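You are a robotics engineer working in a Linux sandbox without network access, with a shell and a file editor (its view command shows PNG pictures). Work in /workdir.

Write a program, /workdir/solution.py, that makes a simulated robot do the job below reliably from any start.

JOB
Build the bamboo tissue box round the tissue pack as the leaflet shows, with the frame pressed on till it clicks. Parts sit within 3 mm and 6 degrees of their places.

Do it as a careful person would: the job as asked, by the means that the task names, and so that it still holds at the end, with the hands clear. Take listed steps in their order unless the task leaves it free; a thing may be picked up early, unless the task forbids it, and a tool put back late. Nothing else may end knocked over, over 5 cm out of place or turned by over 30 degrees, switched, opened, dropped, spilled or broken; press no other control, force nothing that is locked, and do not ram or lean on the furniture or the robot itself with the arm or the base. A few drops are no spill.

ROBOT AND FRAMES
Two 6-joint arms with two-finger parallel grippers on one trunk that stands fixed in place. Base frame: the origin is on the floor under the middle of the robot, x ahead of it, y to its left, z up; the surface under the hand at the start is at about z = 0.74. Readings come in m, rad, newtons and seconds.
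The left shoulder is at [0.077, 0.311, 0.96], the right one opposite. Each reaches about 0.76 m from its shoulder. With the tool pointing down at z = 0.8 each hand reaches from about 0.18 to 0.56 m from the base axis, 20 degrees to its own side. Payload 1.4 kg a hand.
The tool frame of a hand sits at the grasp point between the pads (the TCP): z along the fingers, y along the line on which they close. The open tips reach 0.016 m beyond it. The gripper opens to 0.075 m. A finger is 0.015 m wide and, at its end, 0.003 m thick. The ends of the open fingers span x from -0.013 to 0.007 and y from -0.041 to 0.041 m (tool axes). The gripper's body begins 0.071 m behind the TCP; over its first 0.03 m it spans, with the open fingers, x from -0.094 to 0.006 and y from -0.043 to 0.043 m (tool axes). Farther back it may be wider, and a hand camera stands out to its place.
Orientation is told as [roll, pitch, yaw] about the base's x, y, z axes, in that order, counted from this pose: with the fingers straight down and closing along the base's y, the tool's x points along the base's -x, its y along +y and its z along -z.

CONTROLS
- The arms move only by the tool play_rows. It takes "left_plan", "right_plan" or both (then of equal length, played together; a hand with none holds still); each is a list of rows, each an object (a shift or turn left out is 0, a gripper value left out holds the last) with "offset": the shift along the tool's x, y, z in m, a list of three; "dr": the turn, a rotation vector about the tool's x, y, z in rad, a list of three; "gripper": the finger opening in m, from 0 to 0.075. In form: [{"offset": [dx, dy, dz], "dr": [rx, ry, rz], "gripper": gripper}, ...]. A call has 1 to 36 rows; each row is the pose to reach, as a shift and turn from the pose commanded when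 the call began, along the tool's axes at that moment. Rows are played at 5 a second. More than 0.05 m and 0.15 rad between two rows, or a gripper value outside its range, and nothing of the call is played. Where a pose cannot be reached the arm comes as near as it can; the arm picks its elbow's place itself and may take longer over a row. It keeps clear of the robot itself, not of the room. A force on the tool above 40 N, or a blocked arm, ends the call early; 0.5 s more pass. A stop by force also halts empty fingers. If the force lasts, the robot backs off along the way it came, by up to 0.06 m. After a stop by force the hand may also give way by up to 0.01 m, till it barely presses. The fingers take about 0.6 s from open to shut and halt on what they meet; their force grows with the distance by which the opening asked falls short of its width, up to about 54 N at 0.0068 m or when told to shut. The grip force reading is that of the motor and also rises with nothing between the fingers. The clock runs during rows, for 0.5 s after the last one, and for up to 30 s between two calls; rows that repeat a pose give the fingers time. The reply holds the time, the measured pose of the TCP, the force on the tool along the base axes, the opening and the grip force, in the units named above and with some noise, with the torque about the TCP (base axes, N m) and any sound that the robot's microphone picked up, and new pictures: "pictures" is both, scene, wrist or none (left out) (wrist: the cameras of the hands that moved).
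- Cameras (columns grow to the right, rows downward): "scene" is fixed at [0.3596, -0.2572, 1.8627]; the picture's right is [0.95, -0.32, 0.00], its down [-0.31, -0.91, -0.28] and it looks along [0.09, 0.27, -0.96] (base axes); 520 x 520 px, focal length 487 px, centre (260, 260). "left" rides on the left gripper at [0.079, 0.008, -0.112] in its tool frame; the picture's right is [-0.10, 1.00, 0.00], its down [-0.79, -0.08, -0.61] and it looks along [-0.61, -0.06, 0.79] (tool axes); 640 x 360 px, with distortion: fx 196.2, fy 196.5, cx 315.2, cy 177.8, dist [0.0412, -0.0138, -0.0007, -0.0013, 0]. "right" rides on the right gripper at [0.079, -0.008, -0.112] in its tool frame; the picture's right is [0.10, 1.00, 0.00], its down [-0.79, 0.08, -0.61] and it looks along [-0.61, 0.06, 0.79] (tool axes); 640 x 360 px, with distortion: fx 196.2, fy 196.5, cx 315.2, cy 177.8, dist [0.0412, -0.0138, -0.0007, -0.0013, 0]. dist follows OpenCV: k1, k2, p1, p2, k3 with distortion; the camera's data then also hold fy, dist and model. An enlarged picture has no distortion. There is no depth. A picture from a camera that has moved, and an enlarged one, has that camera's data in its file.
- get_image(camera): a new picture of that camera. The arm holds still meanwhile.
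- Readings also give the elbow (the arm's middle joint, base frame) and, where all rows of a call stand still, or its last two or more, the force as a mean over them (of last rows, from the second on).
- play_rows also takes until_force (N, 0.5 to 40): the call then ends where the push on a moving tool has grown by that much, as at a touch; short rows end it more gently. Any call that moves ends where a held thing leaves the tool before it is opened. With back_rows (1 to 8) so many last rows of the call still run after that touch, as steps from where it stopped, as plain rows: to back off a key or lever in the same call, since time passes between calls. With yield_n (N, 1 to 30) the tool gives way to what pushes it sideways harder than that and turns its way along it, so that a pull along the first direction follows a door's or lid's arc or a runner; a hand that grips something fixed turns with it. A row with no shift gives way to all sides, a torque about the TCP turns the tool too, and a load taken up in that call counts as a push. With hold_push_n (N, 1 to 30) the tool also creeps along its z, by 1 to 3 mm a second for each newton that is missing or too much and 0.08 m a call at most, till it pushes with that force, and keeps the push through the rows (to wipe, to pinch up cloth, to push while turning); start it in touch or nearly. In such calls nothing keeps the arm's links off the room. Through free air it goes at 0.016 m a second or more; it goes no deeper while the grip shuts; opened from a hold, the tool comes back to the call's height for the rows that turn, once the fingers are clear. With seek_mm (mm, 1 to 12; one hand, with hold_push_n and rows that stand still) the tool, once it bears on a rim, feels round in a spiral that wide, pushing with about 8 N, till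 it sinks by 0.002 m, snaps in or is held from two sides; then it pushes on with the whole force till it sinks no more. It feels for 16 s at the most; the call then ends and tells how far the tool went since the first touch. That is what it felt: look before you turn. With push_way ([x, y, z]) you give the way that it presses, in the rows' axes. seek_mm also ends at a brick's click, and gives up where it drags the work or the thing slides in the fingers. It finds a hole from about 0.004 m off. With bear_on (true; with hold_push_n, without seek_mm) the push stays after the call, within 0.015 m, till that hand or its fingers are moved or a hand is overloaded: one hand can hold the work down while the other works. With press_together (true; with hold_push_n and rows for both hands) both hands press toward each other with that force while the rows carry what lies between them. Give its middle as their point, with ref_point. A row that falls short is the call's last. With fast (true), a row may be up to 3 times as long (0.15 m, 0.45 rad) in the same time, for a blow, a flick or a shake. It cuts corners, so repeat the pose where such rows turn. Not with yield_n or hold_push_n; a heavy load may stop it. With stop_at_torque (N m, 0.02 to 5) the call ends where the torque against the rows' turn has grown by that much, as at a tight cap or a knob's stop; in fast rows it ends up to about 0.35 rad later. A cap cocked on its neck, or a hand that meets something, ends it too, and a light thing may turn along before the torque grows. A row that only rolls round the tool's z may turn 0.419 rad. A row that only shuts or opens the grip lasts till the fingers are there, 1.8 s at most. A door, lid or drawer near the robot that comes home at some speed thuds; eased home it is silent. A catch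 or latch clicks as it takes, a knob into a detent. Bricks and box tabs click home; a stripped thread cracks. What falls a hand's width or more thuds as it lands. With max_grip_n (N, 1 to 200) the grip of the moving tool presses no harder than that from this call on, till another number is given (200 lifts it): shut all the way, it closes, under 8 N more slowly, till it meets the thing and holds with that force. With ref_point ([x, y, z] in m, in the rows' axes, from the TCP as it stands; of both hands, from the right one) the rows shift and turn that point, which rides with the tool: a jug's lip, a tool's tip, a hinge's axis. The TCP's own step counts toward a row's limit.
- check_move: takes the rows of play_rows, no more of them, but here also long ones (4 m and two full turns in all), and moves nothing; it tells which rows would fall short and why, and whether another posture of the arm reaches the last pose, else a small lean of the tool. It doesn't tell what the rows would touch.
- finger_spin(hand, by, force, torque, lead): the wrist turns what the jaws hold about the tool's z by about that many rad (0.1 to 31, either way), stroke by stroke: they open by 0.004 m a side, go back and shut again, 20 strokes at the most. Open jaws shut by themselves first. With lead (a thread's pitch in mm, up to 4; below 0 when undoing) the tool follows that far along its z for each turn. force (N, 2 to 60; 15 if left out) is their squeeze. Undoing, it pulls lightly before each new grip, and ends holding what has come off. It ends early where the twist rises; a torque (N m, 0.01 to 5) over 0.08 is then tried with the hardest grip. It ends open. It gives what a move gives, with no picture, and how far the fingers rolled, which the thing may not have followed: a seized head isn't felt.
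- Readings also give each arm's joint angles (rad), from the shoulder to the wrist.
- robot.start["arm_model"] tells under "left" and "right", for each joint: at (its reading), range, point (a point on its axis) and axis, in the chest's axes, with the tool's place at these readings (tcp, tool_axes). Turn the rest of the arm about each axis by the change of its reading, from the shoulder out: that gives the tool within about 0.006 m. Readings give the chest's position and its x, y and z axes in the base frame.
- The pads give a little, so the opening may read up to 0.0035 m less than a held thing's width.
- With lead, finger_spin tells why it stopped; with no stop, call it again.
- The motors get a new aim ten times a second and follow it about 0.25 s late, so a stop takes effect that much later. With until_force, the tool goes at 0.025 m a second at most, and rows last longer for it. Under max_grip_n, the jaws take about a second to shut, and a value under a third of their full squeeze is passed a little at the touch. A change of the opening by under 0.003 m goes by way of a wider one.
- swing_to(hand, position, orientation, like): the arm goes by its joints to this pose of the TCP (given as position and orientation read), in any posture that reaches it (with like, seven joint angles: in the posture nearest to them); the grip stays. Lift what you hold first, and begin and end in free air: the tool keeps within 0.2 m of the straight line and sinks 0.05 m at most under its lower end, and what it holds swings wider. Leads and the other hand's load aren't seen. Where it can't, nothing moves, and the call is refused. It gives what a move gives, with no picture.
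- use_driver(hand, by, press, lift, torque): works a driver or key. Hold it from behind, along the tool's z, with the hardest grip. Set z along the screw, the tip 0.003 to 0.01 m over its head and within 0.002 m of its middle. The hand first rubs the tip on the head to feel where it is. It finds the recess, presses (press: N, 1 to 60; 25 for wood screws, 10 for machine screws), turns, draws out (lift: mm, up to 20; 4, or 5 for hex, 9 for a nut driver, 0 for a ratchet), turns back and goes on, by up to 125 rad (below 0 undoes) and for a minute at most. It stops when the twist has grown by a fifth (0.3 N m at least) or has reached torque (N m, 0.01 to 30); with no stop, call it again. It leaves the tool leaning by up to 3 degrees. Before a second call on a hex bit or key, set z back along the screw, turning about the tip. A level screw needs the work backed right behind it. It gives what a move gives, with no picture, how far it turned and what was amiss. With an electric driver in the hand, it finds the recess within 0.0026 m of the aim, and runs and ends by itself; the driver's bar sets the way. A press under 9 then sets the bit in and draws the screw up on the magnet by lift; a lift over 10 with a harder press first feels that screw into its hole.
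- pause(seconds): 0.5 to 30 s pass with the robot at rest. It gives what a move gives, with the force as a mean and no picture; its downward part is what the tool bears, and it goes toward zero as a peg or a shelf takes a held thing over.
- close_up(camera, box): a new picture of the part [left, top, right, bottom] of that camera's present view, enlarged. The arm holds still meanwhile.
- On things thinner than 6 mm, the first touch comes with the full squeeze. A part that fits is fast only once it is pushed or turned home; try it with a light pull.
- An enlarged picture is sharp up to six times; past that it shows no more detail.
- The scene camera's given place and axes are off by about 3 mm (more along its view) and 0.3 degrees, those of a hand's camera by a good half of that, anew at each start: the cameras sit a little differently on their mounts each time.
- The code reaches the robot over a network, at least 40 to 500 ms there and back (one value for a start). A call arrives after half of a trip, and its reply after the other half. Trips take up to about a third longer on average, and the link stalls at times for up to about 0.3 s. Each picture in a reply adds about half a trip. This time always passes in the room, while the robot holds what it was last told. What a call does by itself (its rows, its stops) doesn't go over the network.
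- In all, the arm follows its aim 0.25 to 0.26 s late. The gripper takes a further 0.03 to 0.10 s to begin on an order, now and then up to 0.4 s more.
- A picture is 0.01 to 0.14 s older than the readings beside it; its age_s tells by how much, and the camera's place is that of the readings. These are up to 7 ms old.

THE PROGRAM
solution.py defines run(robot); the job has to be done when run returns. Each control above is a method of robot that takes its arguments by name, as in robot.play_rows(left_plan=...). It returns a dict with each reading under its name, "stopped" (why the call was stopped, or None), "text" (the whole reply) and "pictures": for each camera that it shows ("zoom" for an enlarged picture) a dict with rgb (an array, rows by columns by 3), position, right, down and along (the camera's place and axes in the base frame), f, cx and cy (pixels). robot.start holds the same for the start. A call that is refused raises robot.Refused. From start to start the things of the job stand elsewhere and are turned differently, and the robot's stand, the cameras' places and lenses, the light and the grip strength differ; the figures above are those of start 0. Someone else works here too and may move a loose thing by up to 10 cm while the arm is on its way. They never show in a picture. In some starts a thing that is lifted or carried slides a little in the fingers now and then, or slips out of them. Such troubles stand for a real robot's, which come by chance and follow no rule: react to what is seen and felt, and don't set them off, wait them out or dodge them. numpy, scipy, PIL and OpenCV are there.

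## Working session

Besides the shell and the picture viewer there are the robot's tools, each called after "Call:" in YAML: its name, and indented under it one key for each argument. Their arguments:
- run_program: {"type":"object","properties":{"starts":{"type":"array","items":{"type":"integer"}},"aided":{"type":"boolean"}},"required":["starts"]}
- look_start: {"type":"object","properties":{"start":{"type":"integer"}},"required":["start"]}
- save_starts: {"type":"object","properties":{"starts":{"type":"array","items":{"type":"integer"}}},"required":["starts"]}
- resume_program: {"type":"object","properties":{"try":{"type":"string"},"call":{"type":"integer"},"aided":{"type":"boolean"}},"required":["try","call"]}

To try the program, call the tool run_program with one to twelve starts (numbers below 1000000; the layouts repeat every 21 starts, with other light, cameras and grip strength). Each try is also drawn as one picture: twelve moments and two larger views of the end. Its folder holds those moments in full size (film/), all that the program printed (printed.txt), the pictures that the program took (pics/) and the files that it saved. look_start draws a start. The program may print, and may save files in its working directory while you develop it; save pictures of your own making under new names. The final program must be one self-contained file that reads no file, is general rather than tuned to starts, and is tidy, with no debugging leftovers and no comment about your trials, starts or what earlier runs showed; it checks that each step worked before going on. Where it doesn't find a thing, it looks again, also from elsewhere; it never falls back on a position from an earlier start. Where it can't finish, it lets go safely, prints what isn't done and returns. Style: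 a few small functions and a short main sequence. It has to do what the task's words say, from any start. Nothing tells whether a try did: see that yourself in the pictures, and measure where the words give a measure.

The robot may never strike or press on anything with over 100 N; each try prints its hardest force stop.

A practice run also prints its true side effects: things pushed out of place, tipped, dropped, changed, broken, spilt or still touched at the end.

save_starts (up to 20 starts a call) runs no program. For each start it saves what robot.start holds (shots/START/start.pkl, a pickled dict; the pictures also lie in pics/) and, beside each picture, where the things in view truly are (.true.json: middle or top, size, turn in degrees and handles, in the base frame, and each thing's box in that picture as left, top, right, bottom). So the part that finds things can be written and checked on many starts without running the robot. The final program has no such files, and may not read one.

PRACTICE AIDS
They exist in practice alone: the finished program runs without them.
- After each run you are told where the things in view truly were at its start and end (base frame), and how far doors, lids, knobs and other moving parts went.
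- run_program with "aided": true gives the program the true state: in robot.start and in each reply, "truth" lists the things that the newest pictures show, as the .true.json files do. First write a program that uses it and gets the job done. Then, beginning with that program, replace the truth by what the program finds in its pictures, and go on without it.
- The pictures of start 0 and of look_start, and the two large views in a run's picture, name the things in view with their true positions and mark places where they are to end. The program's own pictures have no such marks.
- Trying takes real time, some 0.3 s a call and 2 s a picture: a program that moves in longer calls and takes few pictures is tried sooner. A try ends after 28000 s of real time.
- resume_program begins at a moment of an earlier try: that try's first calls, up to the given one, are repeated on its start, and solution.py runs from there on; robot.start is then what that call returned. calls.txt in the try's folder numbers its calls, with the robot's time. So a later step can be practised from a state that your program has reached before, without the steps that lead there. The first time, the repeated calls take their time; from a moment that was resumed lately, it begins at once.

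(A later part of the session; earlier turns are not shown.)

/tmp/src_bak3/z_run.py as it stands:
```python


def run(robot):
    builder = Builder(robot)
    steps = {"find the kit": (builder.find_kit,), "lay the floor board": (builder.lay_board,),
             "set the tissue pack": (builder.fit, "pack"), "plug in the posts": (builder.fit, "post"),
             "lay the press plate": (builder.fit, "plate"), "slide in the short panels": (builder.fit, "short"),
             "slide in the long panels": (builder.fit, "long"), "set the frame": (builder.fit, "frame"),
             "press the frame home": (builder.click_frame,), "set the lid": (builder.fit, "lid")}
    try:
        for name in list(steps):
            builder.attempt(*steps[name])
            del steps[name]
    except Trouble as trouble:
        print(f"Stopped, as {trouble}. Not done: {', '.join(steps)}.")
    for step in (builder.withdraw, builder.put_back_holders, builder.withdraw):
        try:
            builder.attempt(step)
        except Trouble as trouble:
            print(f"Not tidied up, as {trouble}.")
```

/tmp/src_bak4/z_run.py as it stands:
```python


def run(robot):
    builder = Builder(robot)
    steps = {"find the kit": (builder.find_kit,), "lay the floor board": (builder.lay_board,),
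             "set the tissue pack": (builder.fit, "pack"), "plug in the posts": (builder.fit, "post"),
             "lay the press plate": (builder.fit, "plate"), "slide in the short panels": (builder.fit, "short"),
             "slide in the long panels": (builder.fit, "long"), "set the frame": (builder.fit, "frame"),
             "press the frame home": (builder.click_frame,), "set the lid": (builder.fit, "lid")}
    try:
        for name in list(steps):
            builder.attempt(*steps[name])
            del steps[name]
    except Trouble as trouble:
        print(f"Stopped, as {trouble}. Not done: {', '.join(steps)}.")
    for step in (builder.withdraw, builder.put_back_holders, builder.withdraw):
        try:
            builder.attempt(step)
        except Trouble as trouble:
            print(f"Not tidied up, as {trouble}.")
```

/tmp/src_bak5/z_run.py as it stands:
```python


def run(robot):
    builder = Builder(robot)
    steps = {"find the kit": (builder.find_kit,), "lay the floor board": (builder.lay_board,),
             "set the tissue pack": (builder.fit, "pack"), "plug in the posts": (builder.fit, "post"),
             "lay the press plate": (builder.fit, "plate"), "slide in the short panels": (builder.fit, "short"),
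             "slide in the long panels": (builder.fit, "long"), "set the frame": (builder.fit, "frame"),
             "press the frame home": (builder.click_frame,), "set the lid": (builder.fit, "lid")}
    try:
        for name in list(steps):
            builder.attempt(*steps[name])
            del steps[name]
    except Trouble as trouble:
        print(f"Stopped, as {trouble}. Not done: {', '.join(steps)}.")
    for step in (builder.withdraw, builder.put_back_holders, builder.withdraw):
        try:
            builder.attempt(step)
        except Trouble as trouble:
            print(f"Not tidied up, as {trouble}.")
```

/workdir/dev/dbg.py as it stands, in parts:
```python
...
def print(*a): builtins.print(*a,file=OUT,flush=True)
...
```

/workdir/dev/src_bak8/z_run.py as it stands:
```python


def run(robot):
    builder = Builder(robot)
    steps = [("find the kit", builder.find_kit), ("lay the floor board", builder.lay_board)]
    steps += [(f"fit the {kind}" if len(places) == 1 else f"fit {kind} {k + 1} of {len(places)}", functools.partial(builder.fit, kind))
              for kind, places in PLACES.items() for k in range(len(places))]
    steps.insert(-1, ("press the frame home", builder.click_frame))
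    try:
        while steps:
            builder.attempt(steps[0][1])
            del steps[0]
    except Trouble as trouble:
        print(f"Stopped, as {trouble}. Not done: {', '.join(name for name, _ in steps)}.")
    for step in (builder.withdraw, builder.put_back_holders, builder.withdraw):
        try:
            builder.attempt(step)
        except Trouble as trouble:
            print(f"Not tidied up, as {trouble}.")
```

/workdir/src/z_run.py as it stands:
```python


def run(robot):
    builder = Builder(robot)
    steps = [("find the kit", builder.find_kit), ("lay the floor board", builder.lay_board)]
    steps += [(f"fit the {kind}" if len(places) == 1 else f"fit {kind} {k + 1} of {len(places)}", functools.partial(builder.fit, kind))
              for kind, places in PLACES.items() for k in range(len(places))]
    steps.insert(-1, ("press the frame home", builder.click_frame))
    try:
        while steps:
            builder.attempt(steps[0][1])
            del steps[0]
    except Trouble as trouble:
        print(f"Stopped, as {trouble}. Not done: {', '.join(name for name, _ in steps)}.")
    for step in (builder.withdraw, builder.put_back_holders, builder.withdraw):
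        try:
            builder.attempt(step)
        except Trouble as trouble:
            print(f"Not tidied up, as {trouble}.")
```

```bash
cd /workdir && cat src/c_vision.py && cat dev/rec.sh dev/dbg.py build.sh
```

```text
# ---------------------------------------------------------------- pictures


def ramp(value, low, high):
    return np.clip((value - low) / (high - low), 0, 1)


def sample(image, pixels):
    grid = np.ascontiguousarray(pixels.reshape(-1, pixels.shape[-2], 2), np.float32)
    out = cv2.remap(image, grid, None, cv2.INTER_LINEAR, borderMode=cv2.BORDER_REPLICATE)
    return out.reshape(pixels.shape[:-1] + image.shape[2:])


def shades(colours, pixels):
    """Samples of a picture's colours; white in the shade may look green or grey, and beyond the bare table anything may lie."""
    out = sample(colours, pixels)
    out[..., WHITE] += 0.35 * (out[..., GREEN] + out[..., GREY])
    return np.concatenate([out, np.maximum(out[..., GREEN, None], 0.6)], axis=-1)


def on_table(origin, rays, extent):
    """Whether each ray meets the table within this extent about the middle of the work."""
    ground = origin + rays * (TABLE - origin[2]) / np.minimum(rays[:, 2:], -1e-6)
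    return (np.abs(ground[:, :2] - (0.47, 0)) < extent).all(axis=1)


class View:
    """A picture with its camera, and how much each pixel looks like table, wood, white or gripper."""

    def __init__(self, picture, camera=None):
        self.rgb, self.f, self.centre = picture["rgb"], picture["f"], np.array([picture["cx"], picture["cy"]]) - 0.5
        self.camera = camera_pose(picture) if camera is None else camera
        self.size = np.array(self.rgb.shape[1::-1])
        self.smooth = cv2.GaussianBlur(self.rgb.astype(np.float32), (0, 0), 0.7)
        self.tint = np.log((self.smooth + 3) / (self.table_colour() + 3)).astype(np.float32)
        red, green, blue = self.tint.transpose(2, 0, 1)
        wood = ramp(red - blue, 0.14, 0.3) * ramp(self.smooth[..., 2], 250, 220)
        table = ramp(green - (red + blue) / 2, -0.13, -0.07) * (1 - wood)
        white = (1 - wood) * ramp(blue, 0.1, 0.35) * (1 - table * ramp(blue, 0.6, 0.4))
        self.colours = np.dstack([table * (1 - white), wood, white, (1 - wood) * (1 - table) * (1 - white)]).astype(np.float32)

    def table_colour(self):
        """The middle colour of what is green on the table, however warm or cold the camera's cast."""
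        pixels = 4 * np.indices(self.size // 4).reshape(2, -1).T
        colours = self.smooth[pixels[:, 1], pixels[:, 0]]
        red, green, blue = np.log(colours + 1).T
        bare = (2 * green - red - blue > 0.22) & (np.abs(red - blue) < 0.45) & (colours[:, 1] > 30)
        bare &= on_table(self.camera[:3, 3], self.rays(pixels), (0.5, 0.7))
        return np.median(colours[bare], axis=0) if bare.mean() > 0.02 else np.array([95.0, 116.0, 96.0])

    def project(self, points):
        local = (points - self.camera[:3, 3]) @ self.camera[:3, :3]
        return self.centre + self.f * local[..., :2] / np.maximum(local[..., 2:], 1e-3)

    def rays(self, pixels):
        return np.c_[(pixels - self.centre) / self.f, np.ones(len(pixels))] @ self.camera[:3, :3].T

    def slopes(self, points):
        """Pixels moved per metre moved, for each point."""
        local = (points - self.camera[:3, 3]) @ self.camera[:3, :3]
        axes = self.camera[:3, :3].T
        return self.f * (axes[:2] - local[:, :2, None] / local[:, 2:, None] * axes[2]) / local[:, 2:, None]

    def inside(self, pixels, border=3):
        return ((pixels > border) & (pixels < self.size - 1 - border)).all(axis=-1)


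def camera_pose(picture):
    axes = np.c_[picture["right"], picture["down"], picture["along"]]
    return pose(picture["position"], Rotation.from_matrix(axes).as_matrix())


def cast(origin, rays, bodies):
    """How far along each ray the first body lies, and that body's colour."""
    nearest, colour = np.full(len(rays), np.inf), np.where(on_table(origin, rays, (0.28, 0.55)), GREEN, BEYOND)
    for body in bodies:
        start, ways = apply(inv(body.pose), origin), rays @ body.pose[:3, :3]
        for planes in body.shape.solids:
            speed = ways @ planes[:, :3].T + 1e-12
            reach = -(planes[:, :3] @ start + planes[:, 3] + 0.0001) / speed
            enter = np.where(speed < 0, reach, -np.inf).max(axis=1)
            hit = (enter < np.where(speed > 0, reach, np.inf).min(axis=1)) & (enter > 0) & (enter < nearest)
            nearest[hit], colour[hit] = enter[hit], body.shape.colour
    return nearest, colour


class Outline:
    """The points on the bodies' edges that a camera should see, with the colour due on either side."""

    def __init__(self, view, bodies):
        eye = view.camera[:3, 3]
        rows = []
        for index, body in enumerate(bodies):
            edges = body.shape.edges
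            towards = apply(inv(body.pose), eye) - edges[:, :3]
            towards /= norm(towards, axis=1)[:, None]
            one, other = (towards * edges[:, 6:9]).sum(axis=1), (towards * edges[:, 9:12]).sum(axis=1)
            edges = edges[np.where(edges[:, 13] > 0, one * other < 0, np.maximum(one, other) > 0.02)]
            rows.append(np.c_[apply(body.pose, edges[:, :3]), edges[:, 3:6] @ body.pose[:3, :3].T, edges[:, 12],
                              np.full(len(edges), index)])
        rows = np.vstack(rows)
        rows = rows[((rows[:, :3] - eye) @ view.camera[:3, 2] > 0.03) & view.inside(view.project(rows[:, :3]))]
        sight = rows[:, :3] - eye
        rows = rows[cast(eye, sight, bodies)[0] > 1 - 0.002 / norm(sight, axis=1)]
        pixels = view.project(rows[:, :3])
        along = np.einsum("nij,nj->ni", view.slopes(rows[:, :3]), rows[:, 3:6]) * rows[:, 6:7]
        spacing = norm(along, axis=1) + 1e-9
        along /= spacing[:, None]
        normals = along[:, ::-1] * (-1, 1)
        sides = np.stack([cast(eye, view.rays(pixels + s * normals), bodies)[1] for s in (-2.5, 2.5)], axis=1)
        own = np.array([body.shape.colour for body in bodies])[rows[:, 7].astype(int)]
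        bare = np.isin(sides, (GREEN, BEYOND)).sum(axis=1)
        keep = np.where(own == GREY, bare == 1, (sides != GREY).all(axis=1) & (bare < 2))
        self.points, self.owner, self.sides = rows[keep, :3], rows[keep, 7].astype(int), sides[keep]
        self.along, self.normals = along[keep], normals[keep]
        faint = (self.sides[:, 0] == self.sides[:, 1]) | (self.sides == BEYOND).any(axis=1)
        self.weights = np.minimum(spacing[keep] / 6, 1) * np.where(faint, 0.6, 1)


def edge_candidates(view, outline, pixels, reach):
    """Offsets of the picture's edges across each outline point, and how well each of them fits it."""
    steps = np.arange(-reach - 3, reach + 4)
    lines = pixels[:, None] + steps[:, None] * outline.normals[:, None]
    profile = sum(sample(view.smooth, lines + shift * outline.along[:, None]) for shift in (-1.5, 0, 1.5)) / 3
    change = norm(profile[:, 2:] - profile[:, :-2], axis=2)
    before, peak, after = change[:, 1:-3], change[:, 2:-2], change[:, 3:-1]
    offsets = steps[3:-3] + np.clip((after - before) / (2 * (2 * peak - before - after) + 1e-6), -0.5, 0.5)
    strength = ramp(peak / (profile[:, 3:-3].sum(axis=2) / 3 + 20), 0.035, 0.14) * (peak >= before) * (peak > after)
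    colours, rows = shades(view.colours, lines), np.arange(len(pixels))
    low, high = colours[rows, :, outline.sides[:, 0]], colours[rows, :, outline.sides[:, 1]]
    match = np.maximum(low[:, :-6], low[:, 1:-5]) * np.maximum(high[:, 6:], high[:, 5:-1])
    return offsets, strength * (0.08 + 0.92 * match) * view.inside(pixels)[:, None]


class Freedom:
    """A way in which some bodies may lie off their assumed place: a spread of shifts and turns about a frame."""

    def __init__(self, bodies, frame, spread):
        spread = np.asarray(spread, float)
        self.bodies, self.frame = bodies, frame
        self.spread = spread if spread.ndim == 2 else np.diag(spread)[:, spread > 0]

    def motion(self, amount):
        twist = self.spread @ amount
        return self.frame @ pose(twist[:3], rot(twist[3:])) @ inv(self.frame)

    def rates(self, points):
        axes = self.frame[:3, :3]
        turns = np.cross((axes @ self.spread[3:]).T, (points - self.frame[:3, 3])[:, None])
        return axes @ self.spread[:3] + turns.transpose(0, 2, 1)


class Fit:
    """Moves bodies within their freedoms till their edges lie on those of the picture."""

    def __init__(self, view, bodies, freedoms, focus=()):
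        self.view, self.bodies, self.freedoms = view, bodies, freedoms
        self.cuts = np.cumsum([0] + [f.spread.shape[1] for f in freedoms])
        self.amount, self.score = np.zeros(self.cuts[-1]), 0.0
        self.information = np.eye(len(self.amount))
        self.look_from(self.amount)
        if len(self.outline.points) > 8:
            trials = [self.refine(start, scales) for start, scales in self.starts()]
            best = max(trials, key=lambda trial: trial[1])[0]
            for freedom, first, last in zip(freedoms, self.cuts, self.cuts[1:]):
                if len(freedom.bodies) == 1 and freedom.bodies[0] in focus:
                    trials += [self.refine(start, (2, 1.5, 1)) for start in self.leaps(best, slice(first, last))]
                    best = max(trials, key=lambda trial: trial[1])[0]
            self.look_from(best)
            if len(self.outline.points) > 8:
                self.amount, self.score = self.refine(best, (1.5, 1, 0.8, 0.7, 0.7))

    def motions(self, amount=None):
        amount = self.amount if amount is None else amount
        return [f.motion(amount[a:b]) for f, a, b in zip(self.freedoms, self.cuts, self.cuts[1:])]

    def moved(self, amount):
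        """The whole motion of each body; freedoms that are listed later act first."""
        out = [np.eye(4) for _ in self.bodies]
        for freedom, motion in zip(self.freedoms, self.motions(amount)):
            out = [t @ motion if body in freedom.bodies else t for t, body in zip(out, self.bodies)]
        return np.array(out)

    def pose_of(self, body):
        return self.moved(self.amount)[self.bodies.index(body)] @ body.pose

    def look_from(self, amount):
        moved = self.moved(amount)
        line = self.outline = Outline(self.view, [Body(b.kind, t @ b.pose, shape=b.shape) for t, b in zip(moved, self.bodies)])
        back = inv(moved)[line.owner]
        self.rest = np.einsum("nij,nj->ni", back[:, :3, :3], line.points) + back[:, :3, 3]
        rates = [f.rates(self.rest) * np.array([b in f.bodies for b in self.bodies])[line.owner, None, None]
                 for f in self.freedoms]
        self.rates = self.view.slopes(line.points) @ np.concatenate(rates, axis=2)
        self.found = np.zeros(len(line.points))

    def pixels(self, amount):
        moved = self.moved(amount)[self.outline.owner]
        return self.view.project(np.einsum("nij,nj->ni", moved[:, :3, :3], self.rest) + moved[:, :3, 3])

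    def starts(self):
        """Guesses to refine: the assumed place and, if that is vague, the places where the colours agree best."""
        line = self.outline
        vague = np.percentile(norm(np.einsum("ni,nik->nk", line.normals, self.rates), axis=1), 75)
        out = [(self.amount, (3, 2, 1.5, 1))]
        border = np.flatnonzero(line.sides[:, 0] != line.sides[:, 1])
        if vague < 2 or len(border) < 10:
            return out
        border = border[::max(1, len(border) // 200)]
        random, pixels = np.random.default_rng(0), self.pixels(self.amount)[border]
        guesses, step = np.zeros((1, len(self.amount))), 1.3 * (np.abs(self.rates[border]).max(axis=(0, 1)) > vague / 4)
        for blur in (vague / 3, vague / 6, vague / 12):
            colours = cv2.GaussianBlur(self.view.colours, (0, 0), max(1.0, blur))
            guesses = guesses[random.integers(len(guesses), size=1500)] + step * random.normal(size=(1500, len(self.amount)))
            moved = pixels + np.einsum("nik,gk->gni", self.rates[border], guesses)
            apart = max(2.0, blur) * line.normals[border]
            change = shades(colours, moved + apart) - shades(colours, moved - apart)
            rows = np.arange(len(border))
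            agree = (change[:, rows, line.sides[border, 1]] - change[:, rows, line.sides[border, 0]]) @ line.weights[border]
            order = np.argsort(0.3 * (guesses ** 2).sum(axis=1) - agree)
            guesses, step = guesses[order[:25]], step / 3.5
        return out + [(guess, (4, 3, 2, 1.5, 1)) for guess in guesses[[0, 4, 12]]]

    def leaps(self, amount, own, reach=45):
        """Guesses at one freedom that put the most points on edges, even on edges too far off to pull them."""
        line, random = self.outline, np.random.default_rng(0)
        rates = np.einsum("ni,nik->nk", line.normals, self.rates[..., own])
        points, vague = np.flatnonzero(rates.any(axis=1)), np.abs(rates).max(axis=0) > 2
        fits = np.minimum(2 * edge_candidates(self.view, line, self.pixels(amount), reach)[1], 1)
        fits = cv2.dilate(fits, np.ones((1, 3))) + cv2.dilate(fits, np.ones((1, 5)))
        guesses = np.tile(amount, (6000, 1))
        guesses[:, own] = np.where(vague, 1.5 * random.normal(size=(6000, len(vague))), amount[own])
        steps = np.clip(((guesses - amount)[:, own] @ rates[points].T).round().astype(int), -reach, reach)
        order = np.argsort((guesses ** 2).sum(axis=1) - fits[points, steps + reach] @ line.weights[points])
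        return guesses[order[[0, 1, 3, 8]]] if vague.any() else []

    def refine(self, amount, scales):
        line = self.outline
        rates = np.einsum("ni,nik->nk", line.normals, self.rates)
        for scale in scales:
            offsets, fits = edge_candidates(self.view, line, self.pixels(amount), int(2.5 * scale) + 1)
            start = amount
            for _ in range(4):
                near = fits * np.exp(-0.5 * ((offsets - (rates @ (amount - start))[:, None]) / scale) ** 2)
                total = near.sum(axis=1)
                weights = line.weights * total / (total + 0.15) / max(scale, 1) ** 2
                wanted = (near * offsets).sum(axis=1) / (total + 1e-9)
                self.information = (rates.T * weights) @ rates + np.eye(len(amount))
                amount = start + np.linalg.solve(self.information, rates.T @ (weights * wanted) - start)
        self.found = np.minimum(2 * (fits * np.exp(-0.5 * ((offsets - (rates @ (amount - start))[:, None]) / 1.2) ** 2)).max(axis=1), 1)
        return amount, line.weights @ self.found - 0.5 * amount @ amount

    def seen(self, *bodies):
        """How much of these bodies' edges is in view."""
        return self.outline.weights[np.isin(self.outline.owner, [self.bodies.index(b) for b in bodies])].sum()

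    def support(self, *bodies):
        """The share of these bodies' edges in view that was found."""
        mine = np.isin(self.outline.owner, [self.bodies.index(b) for b in bodies])
        return self.outline.weights[mine] @ self.found[mine] / (self.seen(*bodies) + 2)
#!/bin/bash
# recovery log of a run dir: from DROP on
python3 - $1/out.txt <<'PY'
import sys,re
out='';prev=''
for l in open(sys.argv[1]):
    l=re.sub(r' +',' ',l.strip())
    if l.startswith('====='): l='\n'+l[6:]+':'
    elif l.startswith('find_at'): v=eval(l[l.index('['):]); l=f'at{max(v)}'
    elif l.startswith('#'):
        m=re.search(r"heard: [a-z ]*",l); l=m[0] if m else ('STOP' if 'stopped in' in l else '')
    elif l.startswith('look'): prev=l[:7]; l=''
    elif l.startswith('SEATED'): l='S'+('' if 'True' in l else 'x')+l[l.index('['):]
    elif l.startswith('TROUBLE'): l=f'«{prev[4:]} {l[12:]}»'
    elif not re.match('DROP|anywhere|HOME|STANDUP|Stopped|PULL|TOW|Trace|PRESS|SHIFTED|CLEAR|RAKE|Not tid|.*Error',l): l=''
    if l: out+=l+' '
print(out)
PY

import pickle, time, builtins, traceback
from PIL import Image
np.set_printoptions(precision=2,suppress=True,linewidth=200)
OUT=open('out.txt','w'); NLOOK=[0]; DUMP=True; T0=time.time()
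def print(*a): builtins.print(*a,file=OUT,flush=True)
def drawfit(fit,s=1.5):
    im=cv2.resize(fit.view.rgb,None,fx=s,fy=s,interpolation=cv2.INTER_CUBIC)
    if len(fit.rest)==0: return im
    for p in fit.pixels(fit.amount*0): cv2.circle(im,tuple(((p+.5)*s-.5).round().astype(int)),0,(255,255,0),-1)
    for p,f in zip(fit.pixels(fit.amount),fit.found):
        cv2.circle(im,tuple((((p+.5)*s-.5)*16).round().astype(int)),14,(0,0,255) if f>.5 else (255,0,0),-1,cv2.LINE_AA,4)
    return im
def mm(t): return np.r_[t[:3]*1000,np.degrees(t[3:])].round(1)
def record(arm,fit,focus):
    NLOOK[0]+=1; Image.fromarray(drawfit(fit)).save(f'look{NLOOK[0]:03d}.jpg',quality=88)
    if DUMP: pickle.dump(dict(rgb=fit.view.rgb,f=fit.view.f,centre=fit.view.centre,camera=fit.view.camera,bodies=[(b.kind,fit.pose_of(b),b is arm.load,b.base.kind if b.base else None) for b in fit.bodies],gap=arm.gap,tool=arm.tool,hand=arm.hand),open(f'look{NLOOK[0]:03d}.pkl','wb'))
    T=arm.tool; back=inv(fit.motions()[0])
    s=f'  look{NLOOK[0]:03d} {arm.hand[0]} tool {mm(gap_between(back@T,T))}'
    for b in focus: s+=f' | {b.kind} {fit.support(b):.2f}/{fit.seen(b):.0f} {mm(gap_between((np.eye(4) if b is arm.load else back)@fit.pose_of(b),b.pose))}'
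    if arm.load and getattr(arm.robot,'truth',None):
        c=[t for t in arm.robot.truth if KIND.get(t['name'])==arm.load.kind]
        if c:
            pts=np.vstack(arm.load.shape.corners); mid=(pts.min(0)*(arm.load.kind=='post')+pts.max(0))/2*Z
            t=min(c,key=lambda t:norm(np.array(t['centre'])-arm.load.pose[:3,3]-mid))
            s+=f" || inhand true {(apply(inv(back@T),np.array(t['centre']))*1000).round(1)} est {(apply(inv(T)@fit.pose_of(arm.load),mid)*1000).round(1)} tilt {t['tilt']}"
    print(s)
KIND={'floor board':'board','grooved post':'post','short panel':'short','long panel':'long','tissue pack':'pack','press plate':'plate','slotted lid':'lid','box frame':'frame','post stand':'stand','panel rack':'rack'}
class Rec:
    def __init__(s, robot): s.r=robot; s.start=robot.start; s.Refused=robot.Refused; s.n=0; s.truth=None
    def __getattr__(s, name):
        def f(**k):
            s.n+=1; r=getattr(s.r,name)(**k)
            if 'truth' in r: s.truth=r['truth']
            if name=='get_image': Image.fromarray(r['pictures']['scene']['rgb']).save(f'scene{s.n}.png') if 'scene' in r['pictures'] else 0; pickle.dump(r['pictures'],open(f'scene{s.n}.pkl','wb'))
            if name=='get_image' and s.truth and s.n>30: print('TRUTH',' '.join(f"{KIND[t['name']]}{np.array(t['centre'])*1000//1}y{t['yaw']}t{t['tilt']}".replace('.','') for t in s.truth if t['name'] in KIND))
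            if name=='pause' and 'heard' in r['text']: print(r['text'])
            if name in('play_rows','swing_to'):
                h=k.get('hand') or ('left' if 'left_plan' in k else 'right')
                ex=[l for l in r['text'].split('\n') if not l.startswith(('left_','right_','time','chest','left joints','right joints'))]
                print(f"    #{s.n} t{r['time']} {name[:5]} {h[0]} n{len(k.get(h+'_plan',[]))}",{a:b for a,b in k.items() if a not in('left_plan','right_plan','hand','position','orientation')} or '',r[h+'_position'],'F',r[h+'_force'],'gap',r[h+'_finger_gap'],r[h+'_gripper_force'],ex or '')
            return r
        return f
_run=run
def run(robot):
    try: _run(Rec(robot))
    except BaseException: print(traceback.format_exc()); builtins.print(traceback.format_exc()[-600:])
    print('real',round(time.time()-T0),'cpu',round(time.process_time()))
#!/bin/bash
# usage: build.sh [experiment]
cd /workdir; cat src/[a-y]_*.py ${1:-src/z_run.py} dev/dbg.py > solution.py; python3 -m py_compile solution.py
```

```bash
cd /workdir && awk '/===== long/{c++} c>=1' runs/030_start112/out.txt | grep -v '^    #' | head -70 | cut -c1-210
```

```text
===== long
PLAN long ('right', 0.0, array([ 0. ,  0. , 76.6]), 0.0) None
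  look076 r tool [-0.3 -0.1  0.5  0.1 -0.1 -0.3] | rack 0.94/260 [ 0.2 -0.  -0.  -0.  -0.  -0.1]
  look077 r tool [ 0.8 -0.2 -0.   0.2  0.3 -0. ] | long 0.90/59 [ 0.1 -0.1  0.  -0.   0.1  0.1]
   at [-0.9  0.9 -0.4  0.1  0.1  0. ] long 0
   wide long 0.93 0.93 -0.0 [-0.4  0.   0.2  0.3 -0.3  0.1]
  look078 r tool [-0.1 -0.  -0.7 -0.   0.   0.1] | long 0.93/35 [-0.1  0.3 -0.   0.3 -0.2 -0.1]
   wide board 0.8 0.8 0.3 [ 0.8  0.4  0.2 -0.2  0.1  0.1]
   wide long 0.92 0.92 0.2 [-0.   0.  -1.7  0.1 -0.4  0. ]
  look079 r tool [ 0.1  0.   0.4 -0.  -0.3 -0.1] | board 0.84/92 [ 0.2 -0.3 -0.   0.   0.  -0.1] | long 0.92/34 [ 0.   0.1  0.   0.  -0.2 -0.1]
   wide board 0.8 0.8 0.2 [-0.1 -0.1  0.1  0.   0.  -0. ]
   wide long 0.91 0.91 0.2 [-0.1  0.1 -1.5  0.1 -0.5  0.1]
  look080 r tool [-0.1 -0.1  0.1  0.  -0.  -0. ] | board 0.84/96 [ 0.1 -0.   0.   0.   0.  -0. ] | long 0.91/34 [ 0.   0.2  0.   0.1 -0.3 -0.1]
   tried [-0.4  0.1  0.2] grip [ 0.4  0.1 -1.1  0.1 -0.3  0.1]
   down 70 top 69.7 off [0. 0. 0.] [-0.4 -0.7 69.6  0.2  0.1  0.2] [-1.  -2.   0.5]
   down -2 top -1.5 off [0. 0. 0.] [-0.3 -0.6 -1.6  0.2  0.1  0.1] [-0.3 -1.1  1.8]
  look081 r tool [ 0.2  0.3 -0.5 -0.1  0.2 -0. ] | board 0.80/85 [-0.1 -0.2 -0.   0.   0.  -0. ] | long 0.95/42 [-0.3  0.4 -0.1  0.   0.2  0.1]
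SEATED long True [ 0.3  0.6 -0.1  0.1  0.1  0.2]
===== long
PLAN long None ('right', 1.09, array([32.5 ,  0.  , 77.32]), 0.4)
  look082 r tool [ 0.1  0.1 -0.   0.3  0.1  0.1] | rack 0.99/142 [ 0.1  0.2  0.   0.   0.  -0.1]
  look083 r tool [-0.1  0.5  0.4  0.   0.1  0. ] | long 0.84/28 [-0.1 -1.  -0.  -0.   0.  -0.1]
   at [ 0.6  1.3 -0.8  0.2 -0.1  0. ] long 0
   wide long 0.83 0.83 0.2 [-0.3  0.1 -0.4  0.   0.1  0.1]
  look084 r tool [-0.1  0.1 -1.1  0.1  0.   0. ] | long 0.83/11 [-0.  -0.  -0.   0.  -0.  -0.1]
   wide long 0.83 0.85 1.3 [-0.3  0.2 -0.5 -0.1  0.1  0. ]
  look085 r tool [-0.2 -1.2  0.2  0.  -0.3 -0.2] | rack 0.99/206 [ 0.1  0.4  0.  -0.   0.   0. ] | long 0.83/11 [-0.2 -0.1  0.  -0.   0.1 -0.1]
   wide long 0.83 0.82 0.5 [-0.1 -0.1 -0.8  0.1  0.1  0.1]
  look086 r tool [-0.1  0.9  0.   0.   0.1  0.2] | rack 0.99/198 [-0.  -0.4  0.   0.  -0.  -0. ] | long 0.83/11 [ 0.   0.3 -0.1  0.  -0.2 -0.1]
   tried [-0.3  0.1 -0. ] grip [ 1.  -0.1 -0.1  0.1  0.1  0.1]
   down 5 top 11.2 off [0. 0. 0.] [ 1.7 -0.2 10.2  0.2 -0.9  0.1] [-0.8  3.8 11.6]
   down -2 top 10.5 off [0. 0. 0.] [ 5.4  0.2  8.1  0.  -2.4  0.2] [-4.3  6.1 18.6]
   tried [ 1.8 -0.8 -0. ] grip [ 1.  -0.1 -0.1  0.1  0.1  0.1]
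   down 5 top 7.4 off [ 0.4 -0.5  0. ] [ 0.3 -0.3  7.2 -0.3  0.2  0. ] [-0.5  0.   3.3]
   down -2 top 2.5 off [ 0.4 -0.5  0. ] [ 2.2 -0.7  2.2 -0.2 -0.3 -0.1] [0.6 0.  5.9]
  look087 r tool [-0.1 -0.2  0.2 -0.1  0.  -0. ] | rack 0.97/208 [ 0.1  0.1 -0.  -0.  -0.   0.1] | long 0.90/27 [-0.2 -0.9  0.2  0.4 -0.1  0.1]
SEATED long True [ 0.8 -0.6  0.2  0.2  0.4  0. ]
PLAN long ('right', 0.0, array([ 0. ,  0. , 76.6]), 0.0) None
  look088 r tool [ 0.1 -0.  -0.5  0.  -0.1  0.1] | rack 0.95/277 [ 0.1  0.   0.  -0.   0.  -0.2]
  look089 r tool [ 0.1  0.5  0.6 -0.2 -0.1  0. ] | long 0.87/54 [ 0.2 -1.7  0.   0.  -0.  -0.2]
   at [ 0.6 -0.6 -0.5  0.  -0.1 -0.1] long 0
   wide long 0.76 0.91 8.2 [ 5.6  0.3 -4.9 -0.1  6.8 -0.1]
  look090 r tool [-0.  -0.4 -0.4  0.   0.1 -0.1] | long 0.76/36 [ 0.4  0.4  0.1  0.2  0.1 -0.2]
   wide long 0.77 0.89 7.3 [ 3.5  0.1 -5.5  0.   5.3  0.2]
  look091 r tool [-0.5  0.1  1.2 -0.   0.1  0.1] | board 0.97/76 [ 0.3  0.1  0.  -0.  -0.   0.1] | long 0.77/40 [-0.2  0.2  0.2 -0.4  0.  -0.5]
   wide long 0.72 0.86 9.8 [ 4.   0.2 -5.5  0.   5.6  0.2]
  look092 r tool [-0.2  0.2 -0.1  0.   0.   0.1] | board 0.97/82 [ 0.2 -0.1  0.  -0.  -0.   0. ] | long 0.72/40 [-0.4  0.1  0.1 -0.4  0.1 -0.5]
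   tried [-0.5 -0.  -0. ] grip [ 1.   0.3 -0.7  0.2  0.3  0.5]
   down 70 top 70.2 off [0. 0. 0.] [-0.8 -0.2 70.  -0.1  0.1  0.1] [2.9 3.8 3.1]
   down -2 top 13.0 off [0. 0. 0.] [ 7.2  1.3 11.4  0.4 -1.6 -0.1] [-1.2 -2.2  2.8]
   tried [ 1.  -0.2 -0.1] grip [ 1.   0.3 -0.7  0.2  0.3  0.5]
   down 70 top 70.6 off [ 0.8 -0.4  0.1] [ 0.3  0.2 70.5 -0.2  0.1 -0. ] [-0.1  0.8  0.7]
   down -2 top 12.0 off [ 0.8 -0.4  0.1] [ 6.4  1.2 10.9  0.3 -1.1 -0.3] [-1.4 -2.4  1.5]
   tried [-0.3  0.  -0. ] grip [ 1.   0.3 -0.7  0.2  0.3  0.5]
   down 70 top 70.6 off [0.3 0.5 0.2] [-0.6 -0.6 70.3 -0.2  0.3 -0. ] [1.5 1.6 0.4]
   down -2 top 12.0 off [0.3 0.5 0.2] [ 6.7  1.2 10.6  0.2 -1.3 -0.1] [-0.4 -1.3  0.5]
   wide long 0.3 0.39 -2.6 [ 2.9  0.2 -7.4  0.2  0.3  0.8]
   wide long 0.3 0.48 5.1 [18.3  0.5 -7.   0.  -0.4  1.6]
  look093 r tool [ 0.8 -0.3 -0.1 -0.1 -0.1 -0.1] | board 0.87/56 [-0.6  0.  -0.  -0.  -0.   0.3] | long 0.30/39 [-0.1  0.  -0.   0.   0.1  0.1]
TROUBLE the board is not where it was
still frame 0.95 [ 0.3  0.   0.  -0.  -0.   0.2]
still lid 0.97 [-0.6  0.2  0.   0.  -0.  -0.1]
still stand 0.97 [ 0.   0.1  0.   0.   0.  -0.3]
still rack 0.97 [-0.8  0.3  0.  -0.   0.  -0.1]
still board 0.92 [-0.   0.1  0.  -0.   0.  -0. ]
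SURVEY missing [] []
===== long
   wide long 0.18 0.43 6.8 [ 7.1  0.4 -6.7  0.   2.3  0.9]
   wide long 0.18 0.69 6.6 [  3.8   0.5 -34.6   1.3 -16.4  -1.9]
SHIFTED long
```

```bash
cd /workdir && grep -h "PLAN long\|PLAN short" runs/030_*/out.txt runs/026_*/out.txt | cut -c1-170 | awk '{print}' | grep -v "None$" | head -50; cat dev/mock.py
```

```text
PLAN long None ('right', 1.09, array([32.5 ,  0.  , 77.32]), 0.4)
PLAN long ('right', 0.72, array([ 4.7, -0. , 77.7]), 0.55) ('right', 0.51, array([ 5.8 , -0.  , 77.12]), 0.7)
PLAN long None ('right', 1.04, array([ 6.46, -0.  , 76.53]), 0.8)
PLAN long None ('left', 1.77, array([-43.32,   0.  ,  75.36]), 0.95)
PLAN long ('right', 0.72, array([ 4.7, -0. , 77.7]), 0.55) ('right', 0.41, array([ 1.79,  0.  , 77.28]), 0.2)
PLAN short None ('left', 0.79, array([-18.46,   0.  ,  76.53]), 0.8)
PLAN long ('left', 1.14, array([-24.46,   0.  ,  76.53]), 0.8) ('left', 0.9, array([-7.32,  0.  , 75.36]), 0.95)
PLAN long None ('left', 1.35, array([-43.32,   0.  ,  75.36]), 0.95)
PLAN long ('right', 0.74, array([ 4.7, -0. , 77.7]), 0.55) ('right', 0.55, array([ 3.5 ,  0.  , 77.32]), 0.4)
PLAN long ('right', 0.9, array([ 6.46, -0.  , 76.53]), 0.8) ('right', 0.9, array([ 6.46, -0.  , 76.53]), 0.8)
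PLAN long None ('right', 1.6, array([25.32, -0.  , 75.36]), 0.95)
PLAN long ('right', 0.73, array([ 4.7, -0. , 77.7]), 0.55) ('right', 0.45, array([ 1.79,  0.  , 77.28]), 0.2)
PLAN long ('right', 1.15, array([40.7, -0. , 77.7]), 0.55) ('right', 0.59, array([ 3.5 ,  0.  , 77.32]), 0.4)
PLAN long ('right', 0.85, array([ 6.46, -0.  , 76.53]), 0.8) ('right', 0.85, array([ 6.46, -0.  , 76.53]), 0.8)
PLAN long ('right', 0.72, array([ 6.46, -0.  , 76.53]), 0.8) ('right', 0.7, array([ 3.5 ,  0.  , 77.32]), 0.4)
PLAN long ('right', 0.9, array([ 6.46, -0.  , 76.53]), 0.8) ('right', 0.9, array([ 6.46, -0.  , 76.53]), 0.8)
PLAN long None ('right', 1.61, array([25.32, -0.  , 75.36]), 0.95)
PLAN short ('left', 1.45, array([-19.32,   0.  ,  75.36]), 0.95) ('left', 1.43, array([-31.32,   0.  ,  75.36]), 0.95)
PLAN long ('left', 1.63, array([-7.32,  0.  , 75.36]), 0.95) ('left', 1.53, array([-42.46,   0.  ,  76.53]), 0.8)
# kinematic dry run of the whole sequence (no vision, no physics)
__name__='x'
exec(open('dev/t_plan.py').read())
exec(compile(open('src/z_run.py').read(),'z_run','exec'))
import builtins,traceback
def mm(t): return np.r_[t[:3]*1000,np.degrees(t[3:])].round(0)
LOG=[]
def print(*a):
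    s=' '.join(str(x) for x in a)
    if not s.startswith((' ','SEATED','SURVEY','=====')): LOG.append(s)
class Mock:
    class Refused(Exception): pass
    def __init__(s,i):
        s.start=pickle.load(open(f'shots/{i}/start.pkl','rb')); s.T={h:read_pose(s.start,h) for h in SIDE}; s.g={h:.075 for h in SIDE}; s.t=0; s.width=0; s.lowest=9
    def reply(s):
        r={'stopped':None,'text':'heard: snap'}
        for h in SIDE:
            r[h+'_position']=s.T[h][:3,3]; r[h+'_orientation']=Rotation.from_matrix(s.T[h][:3,:3]@DOWN).as_euler('xyz'); r[h+'_finger_gap']=s.g[h]; r[h+'_force']=[0,0,0]
        return r
    def play_rows(s,left_plan=None,right_plan=None,**k):
        h='left' if left_plan else 'right'; rows=left_plan or right_plan; s.t+=.2*len(rows)+.7
        prev=np.eye(4)
        for r in rows:
            T=pose(r['offset'],rot(r['dr'])); g=gap_between(T,prev); assert norm(g[:3])<=.05 and norm(g[3:])<=.15,g; prev=T
            if 'gripper' in r: s.g[h]=r['gripper'] or (s.width if 'max_grip_n' in k else 0)
        s.T[h]=s.T[h]@T
        return s.reply()
    def swing_to(s,hand,position,orientation): s.T[hand]=pose(position,Rotation.from_euler('xyz',orientation).as_matrix()@DOWN); return s.reply()
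    def pause(s,seconds): return s.reply()
def look(self,*f,**k): self.shots.append(0); self.robot.t+=2; return True
Arm.look=look; Arm.find_fingers=lambda s:True
def check_grooves(a,p): pass
_grip=grip
def grip(arm,body,grasp): arm.robot.width=grasp.width-.001; _grip(arm,body,grasp)
def survey(self,camera,kinds):
    if not self.bodies:
        self.bodies=setup(LAYOUT)[0].bodies
        if SEED:
            rng=np.random.default_rng(SEED*100+LAYOUT)
            for k in LOOSE:
                b=self.all(k)[0]; r=Relief(self.without(*self.group(b)))
                for _ in range(20):
                    a=rng.uniform(0,6.3); at=shifted(b.pose,rng.uniform(.03,.1)*np.array([math.cos(a),math.sin(a),0]))@flat(0,0,0,rng.normal()*.2)
                    if free_spot(k,at,r) and at[0,3]<.77: break
                else: continue
                if rng.random()<.35: LOG.append(f'moved {k} {b.pose[:2,3]} -> {at[:2,3]}'); self.shift(b,at)
    return []
Bench.survey=survey
SEED=int(os.environ.get('SEED',0))
PITCH={0:(-2.6,-.9),1:(1.7,.4),2:(0,.4),3:(-2.7,-3.1),4:(-1.7,-2.3),5:(-1.7,-3.9),6:(-1.1,.5),7:(-5.9,-2.4),8:(-.6,.2),9:(-1.4,1.3),11:(-1.6,1.3),12:(2.4,2),13:(-1,-1.2),14:(-2.3,3),15:(-4.4,-1.5),16:(3.7,-1.1),17:(2.4,-.3),18:(2.7,1.4),19:(2.1,-3.3)}
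_init=Arm.__init__
def init(self,robot,bench,hand):
    _init(self,robot,bench,hand); e=np.zeros(18); p=PITCH.get(LAYOUT,(-3,-3))[hand=='right']
    if os.environ.get('PITCH'): p=float(os.environ['PITCH'])
    e[3]=math.radians(p); e[6]=.23*e[3]; self.set_errors(e)
Arm.__init__=init
for LAYOUT in map(int,sys.argv[1:]):
    LOG.clear(); t=time.time(); m=Mock(LAYOUT)
    try: run(m)
    except Exception: LOG.append(traceback.format_exc())
    out=[]
    for l in LOG:
        l=re.sub(r"array\(\[[^\]]*\]\), ",'',l) if (re:=__import__('re')) else l
        l=l.replace("PLAN ","").replace(" None","-").replace("'left', ","L").replace("'right', ","R")
        if re.match(r'\w+ \([LR]0\.[0-4]\d?, [\d.]+\)-$',l): continue
        out.append(l)
    builtins.print(f'## {LAYOUT} robot {m.t:.0f}s cpu {time.time()-t:.0f}s:',' | '.join(out),flush=True)
```

```bash
cd /workdir && grep -H "^TOW" runs/0*/out.txt | cut -c1-120; python3 - <<'E'
import glob,re,collections
c=collections.defaultdict(list)
for f in sorted(glob.glob('runs/0[23]*/out.txt')):
    L=open(f).read().split('\n'); cur=None
    for l in L:
        if l.startswith('PLAN'):
            if cur: c[cur[0]].append(cur[1])
            cur=None
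            if l.split()[1] in('long','short'):
                ms=re.findall(r"\('(\w+)', ([\d.]+), array\(\[([^,]*),[^\]]*\]\), ([\d.]+)\)",l)
                if not ms: continue
                staged=not l.endswith('None'); m=ms[-1]
                cur=[(l.split()[1],'rack' if staged else 'box',float(m[3]),abs(float(m[2]))>10),0]
        elif l.startswith('   tried') and cur: cur[1]+=1
for k in sorted(c): print(k,len(c[k]),collections.Counter(c[k]).most_common())
E
```

```text
runs/017_start40/out.txt:TOW right [-29.    7.8   0.    0.    0.    0. ]
runs/017_start40/out.txt:TOW right [-29.    7.8   0.    0.    0.    0. ]
runs/017_start40/out.txt:TOW right [-30.   0.   0.   0.   0.   0.]
runs/019_start45/out.txt:TOW right [-43.5  11.6   0.    0.    0.    0. ]
runs/019_start45/out.txt:TOW back right [37.9 -8.1  0.   0.   0.   0. ]
runs/019_start47/out.txt:TOW right [-86.9 -23.3   0.    0.    0.    0. ]
runs/019_start47/out.txt:TOW back right [84.2 23.4 -0.   0.   0.   0. ]
runs/019_start53/out.txt:TOW right [-86.9 -23.3   0.    0.    0.    0. ]
runs/019_start53/out.txt:TOW back right [79.  21.4  0.   0.   0.   0. ]
runs/019_start54/out.txt:TOW right [-58.   15.5   0.    0.    0.    0. ]
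runs/019_start54/out.txt:TOW back right [ 55.3 -12.7   0.    0.    0.    0. ]
runs/023_start24/out.txt:TOW right [-58.   15.5   0.    0.    0.    0. ]
runs/023_start24/out.txt:TOW back right [ 52.6 -13.9  -0.    0.    0.    0. ]
runs/023_start37/out.txt:TOW right [-39.  -22.5   0.    0.    0.    0. ]
runs/023_start37/out.txt:TOW back right [35.8 20.   0.   0.   0.   0. ]
runs/023_start70/out.txt:TOW right [-30.   0.   0.   0.   0.   0.]
runs/023_start70/out.txt:TOW back right [26.6  1.9 -0.   0.   0.   0. ]
runs/023_start75/out.txt:TOW right [-60.   0.   0.   0.   0.   0.]
runs/023_start75/out.txt:TOW back right [54.5  0.1 -0.   0.   0.   0. ]
runs/024_start26/out.txt:TOW right [-86.9 -23.3   0.    0.    0.    0. ]
runs/024_start32/out.txt:TOW right [-52. -30.   0.   0.   0.   0.]
runs/024_start54/out.txt:TOW right [-60.   0.   0.   0.   0.   0.]
runs/024_start54/out.txt:TOW back right [54.3 -0.4  0.   0.   0.   0. ]
runs/025_start26/out.txt:TOW right [-86.9 -23.3   0.    0.    0.    0. ]
runs/025_start40/out.txt:TOW right [-65.  -37.5   0.    0.    0.    0. ]
runs/026_start100/out.txt:TOW right [-52. -30.   0.   0.   0.   0.]
runs/026_start100/out.txt:TOW back right [50.  26.1  0.   0.   0.   0. ]
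runs/026_start103/out.txt:TOW right [-52. -30.   0.   0.   0.   0.]
runs/026_start103/out.txt:TOW back right [46.4 24.8 -0.   0.   0.   0. ]
runs/026_start108/out.txt:TOW right [-58.   15.5   0.    0.    0.    0. ]
runs/026_start108/out.txt:TOW back right [ 52.7 -13.5   0.    0.    0.    0. ]
runs/026_start110/out.txt:TOW right [-101.4  -27.2    0.     0.     0.     0. ]
runs/026_start110/out.txt:TOW back right [96.2 28.3  0.   0.   0.   0. ]
runs/030_start114/out.txt:TOW right [-43.5  11.6   0.    0.    0.    0. ]
runs/030_start114/out.txt:TOW back right [39.3 -9.8 -0.   0.   0.   0. ]
runs/030_start116/out.txt:TOW right [-86.9 -23.3   0.    0.    0.    0. ]
runs/030_start116/out.txt:TOW back right [80.2 20.8 -0.   0.   0.   0. ]
('long', 'box', 0.0, False) 54 [(1, 44), (0, 8), (48, 1), (3, 1)]
('long', 'box', 0.2, False) 4 [(1, 3), (0, 1)]
('long', 'box', 0.4, False) 11 [(1, 8), (0, 2), (2, 1)]
('long', 'box', 0.55, False) 10 [(1, 8), (4, 1), (3, 1)]
('long', 'box', 0.7, False) 3 [(1, 2), (2, 1)]
('long', 'rack', 0.2, False) 3 [(1, 2), (4, 1)]
('long', 'rack', 0.4, False) 5 [(7, 1), (1, 1), (10, 1), (3, 1), (2, 1)]
('long', 'rack', 0.4, True) 1 [(2, 1)]
('long', 'rack', 0.7, False) 1 [(1, 1)]
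('long', 'rack', 0.8, False) 8 [(1, 5), (22, 1), (3, 1), (2, 1)]
('long', 'rack', 0.8, True) 2 [(1, 2)]
('long', 'rack', 0.95, False) 5 [(1, 4), (2, 1)]
('long', 'rack', 0.95, True) 4 [(1, 4)]
('short', 'box', 0.0, False) 66 [(1, 47), (0, 17), (2, 2)]
('short', 'box', 0.2, False) 23 [(1, 14), (0, 8), (2, 1)]
('short', 'box', 0.4, False) 3 [(1, 2), (0, 1)]
('short', 'box', 0.55, False) 7 [(1, 5), (0, 2)]
('short', 'box', 0.7, False) 4 [(1, 2), (3, 1), (0, 1)]
('short', 'box', 0.8, True) 1 [(0, 1)]
('short', 'rack', 0.8, True) 1 [(1, 1)]
('short', 'rack', 0.95, True) 2 [(1, 2)]
```

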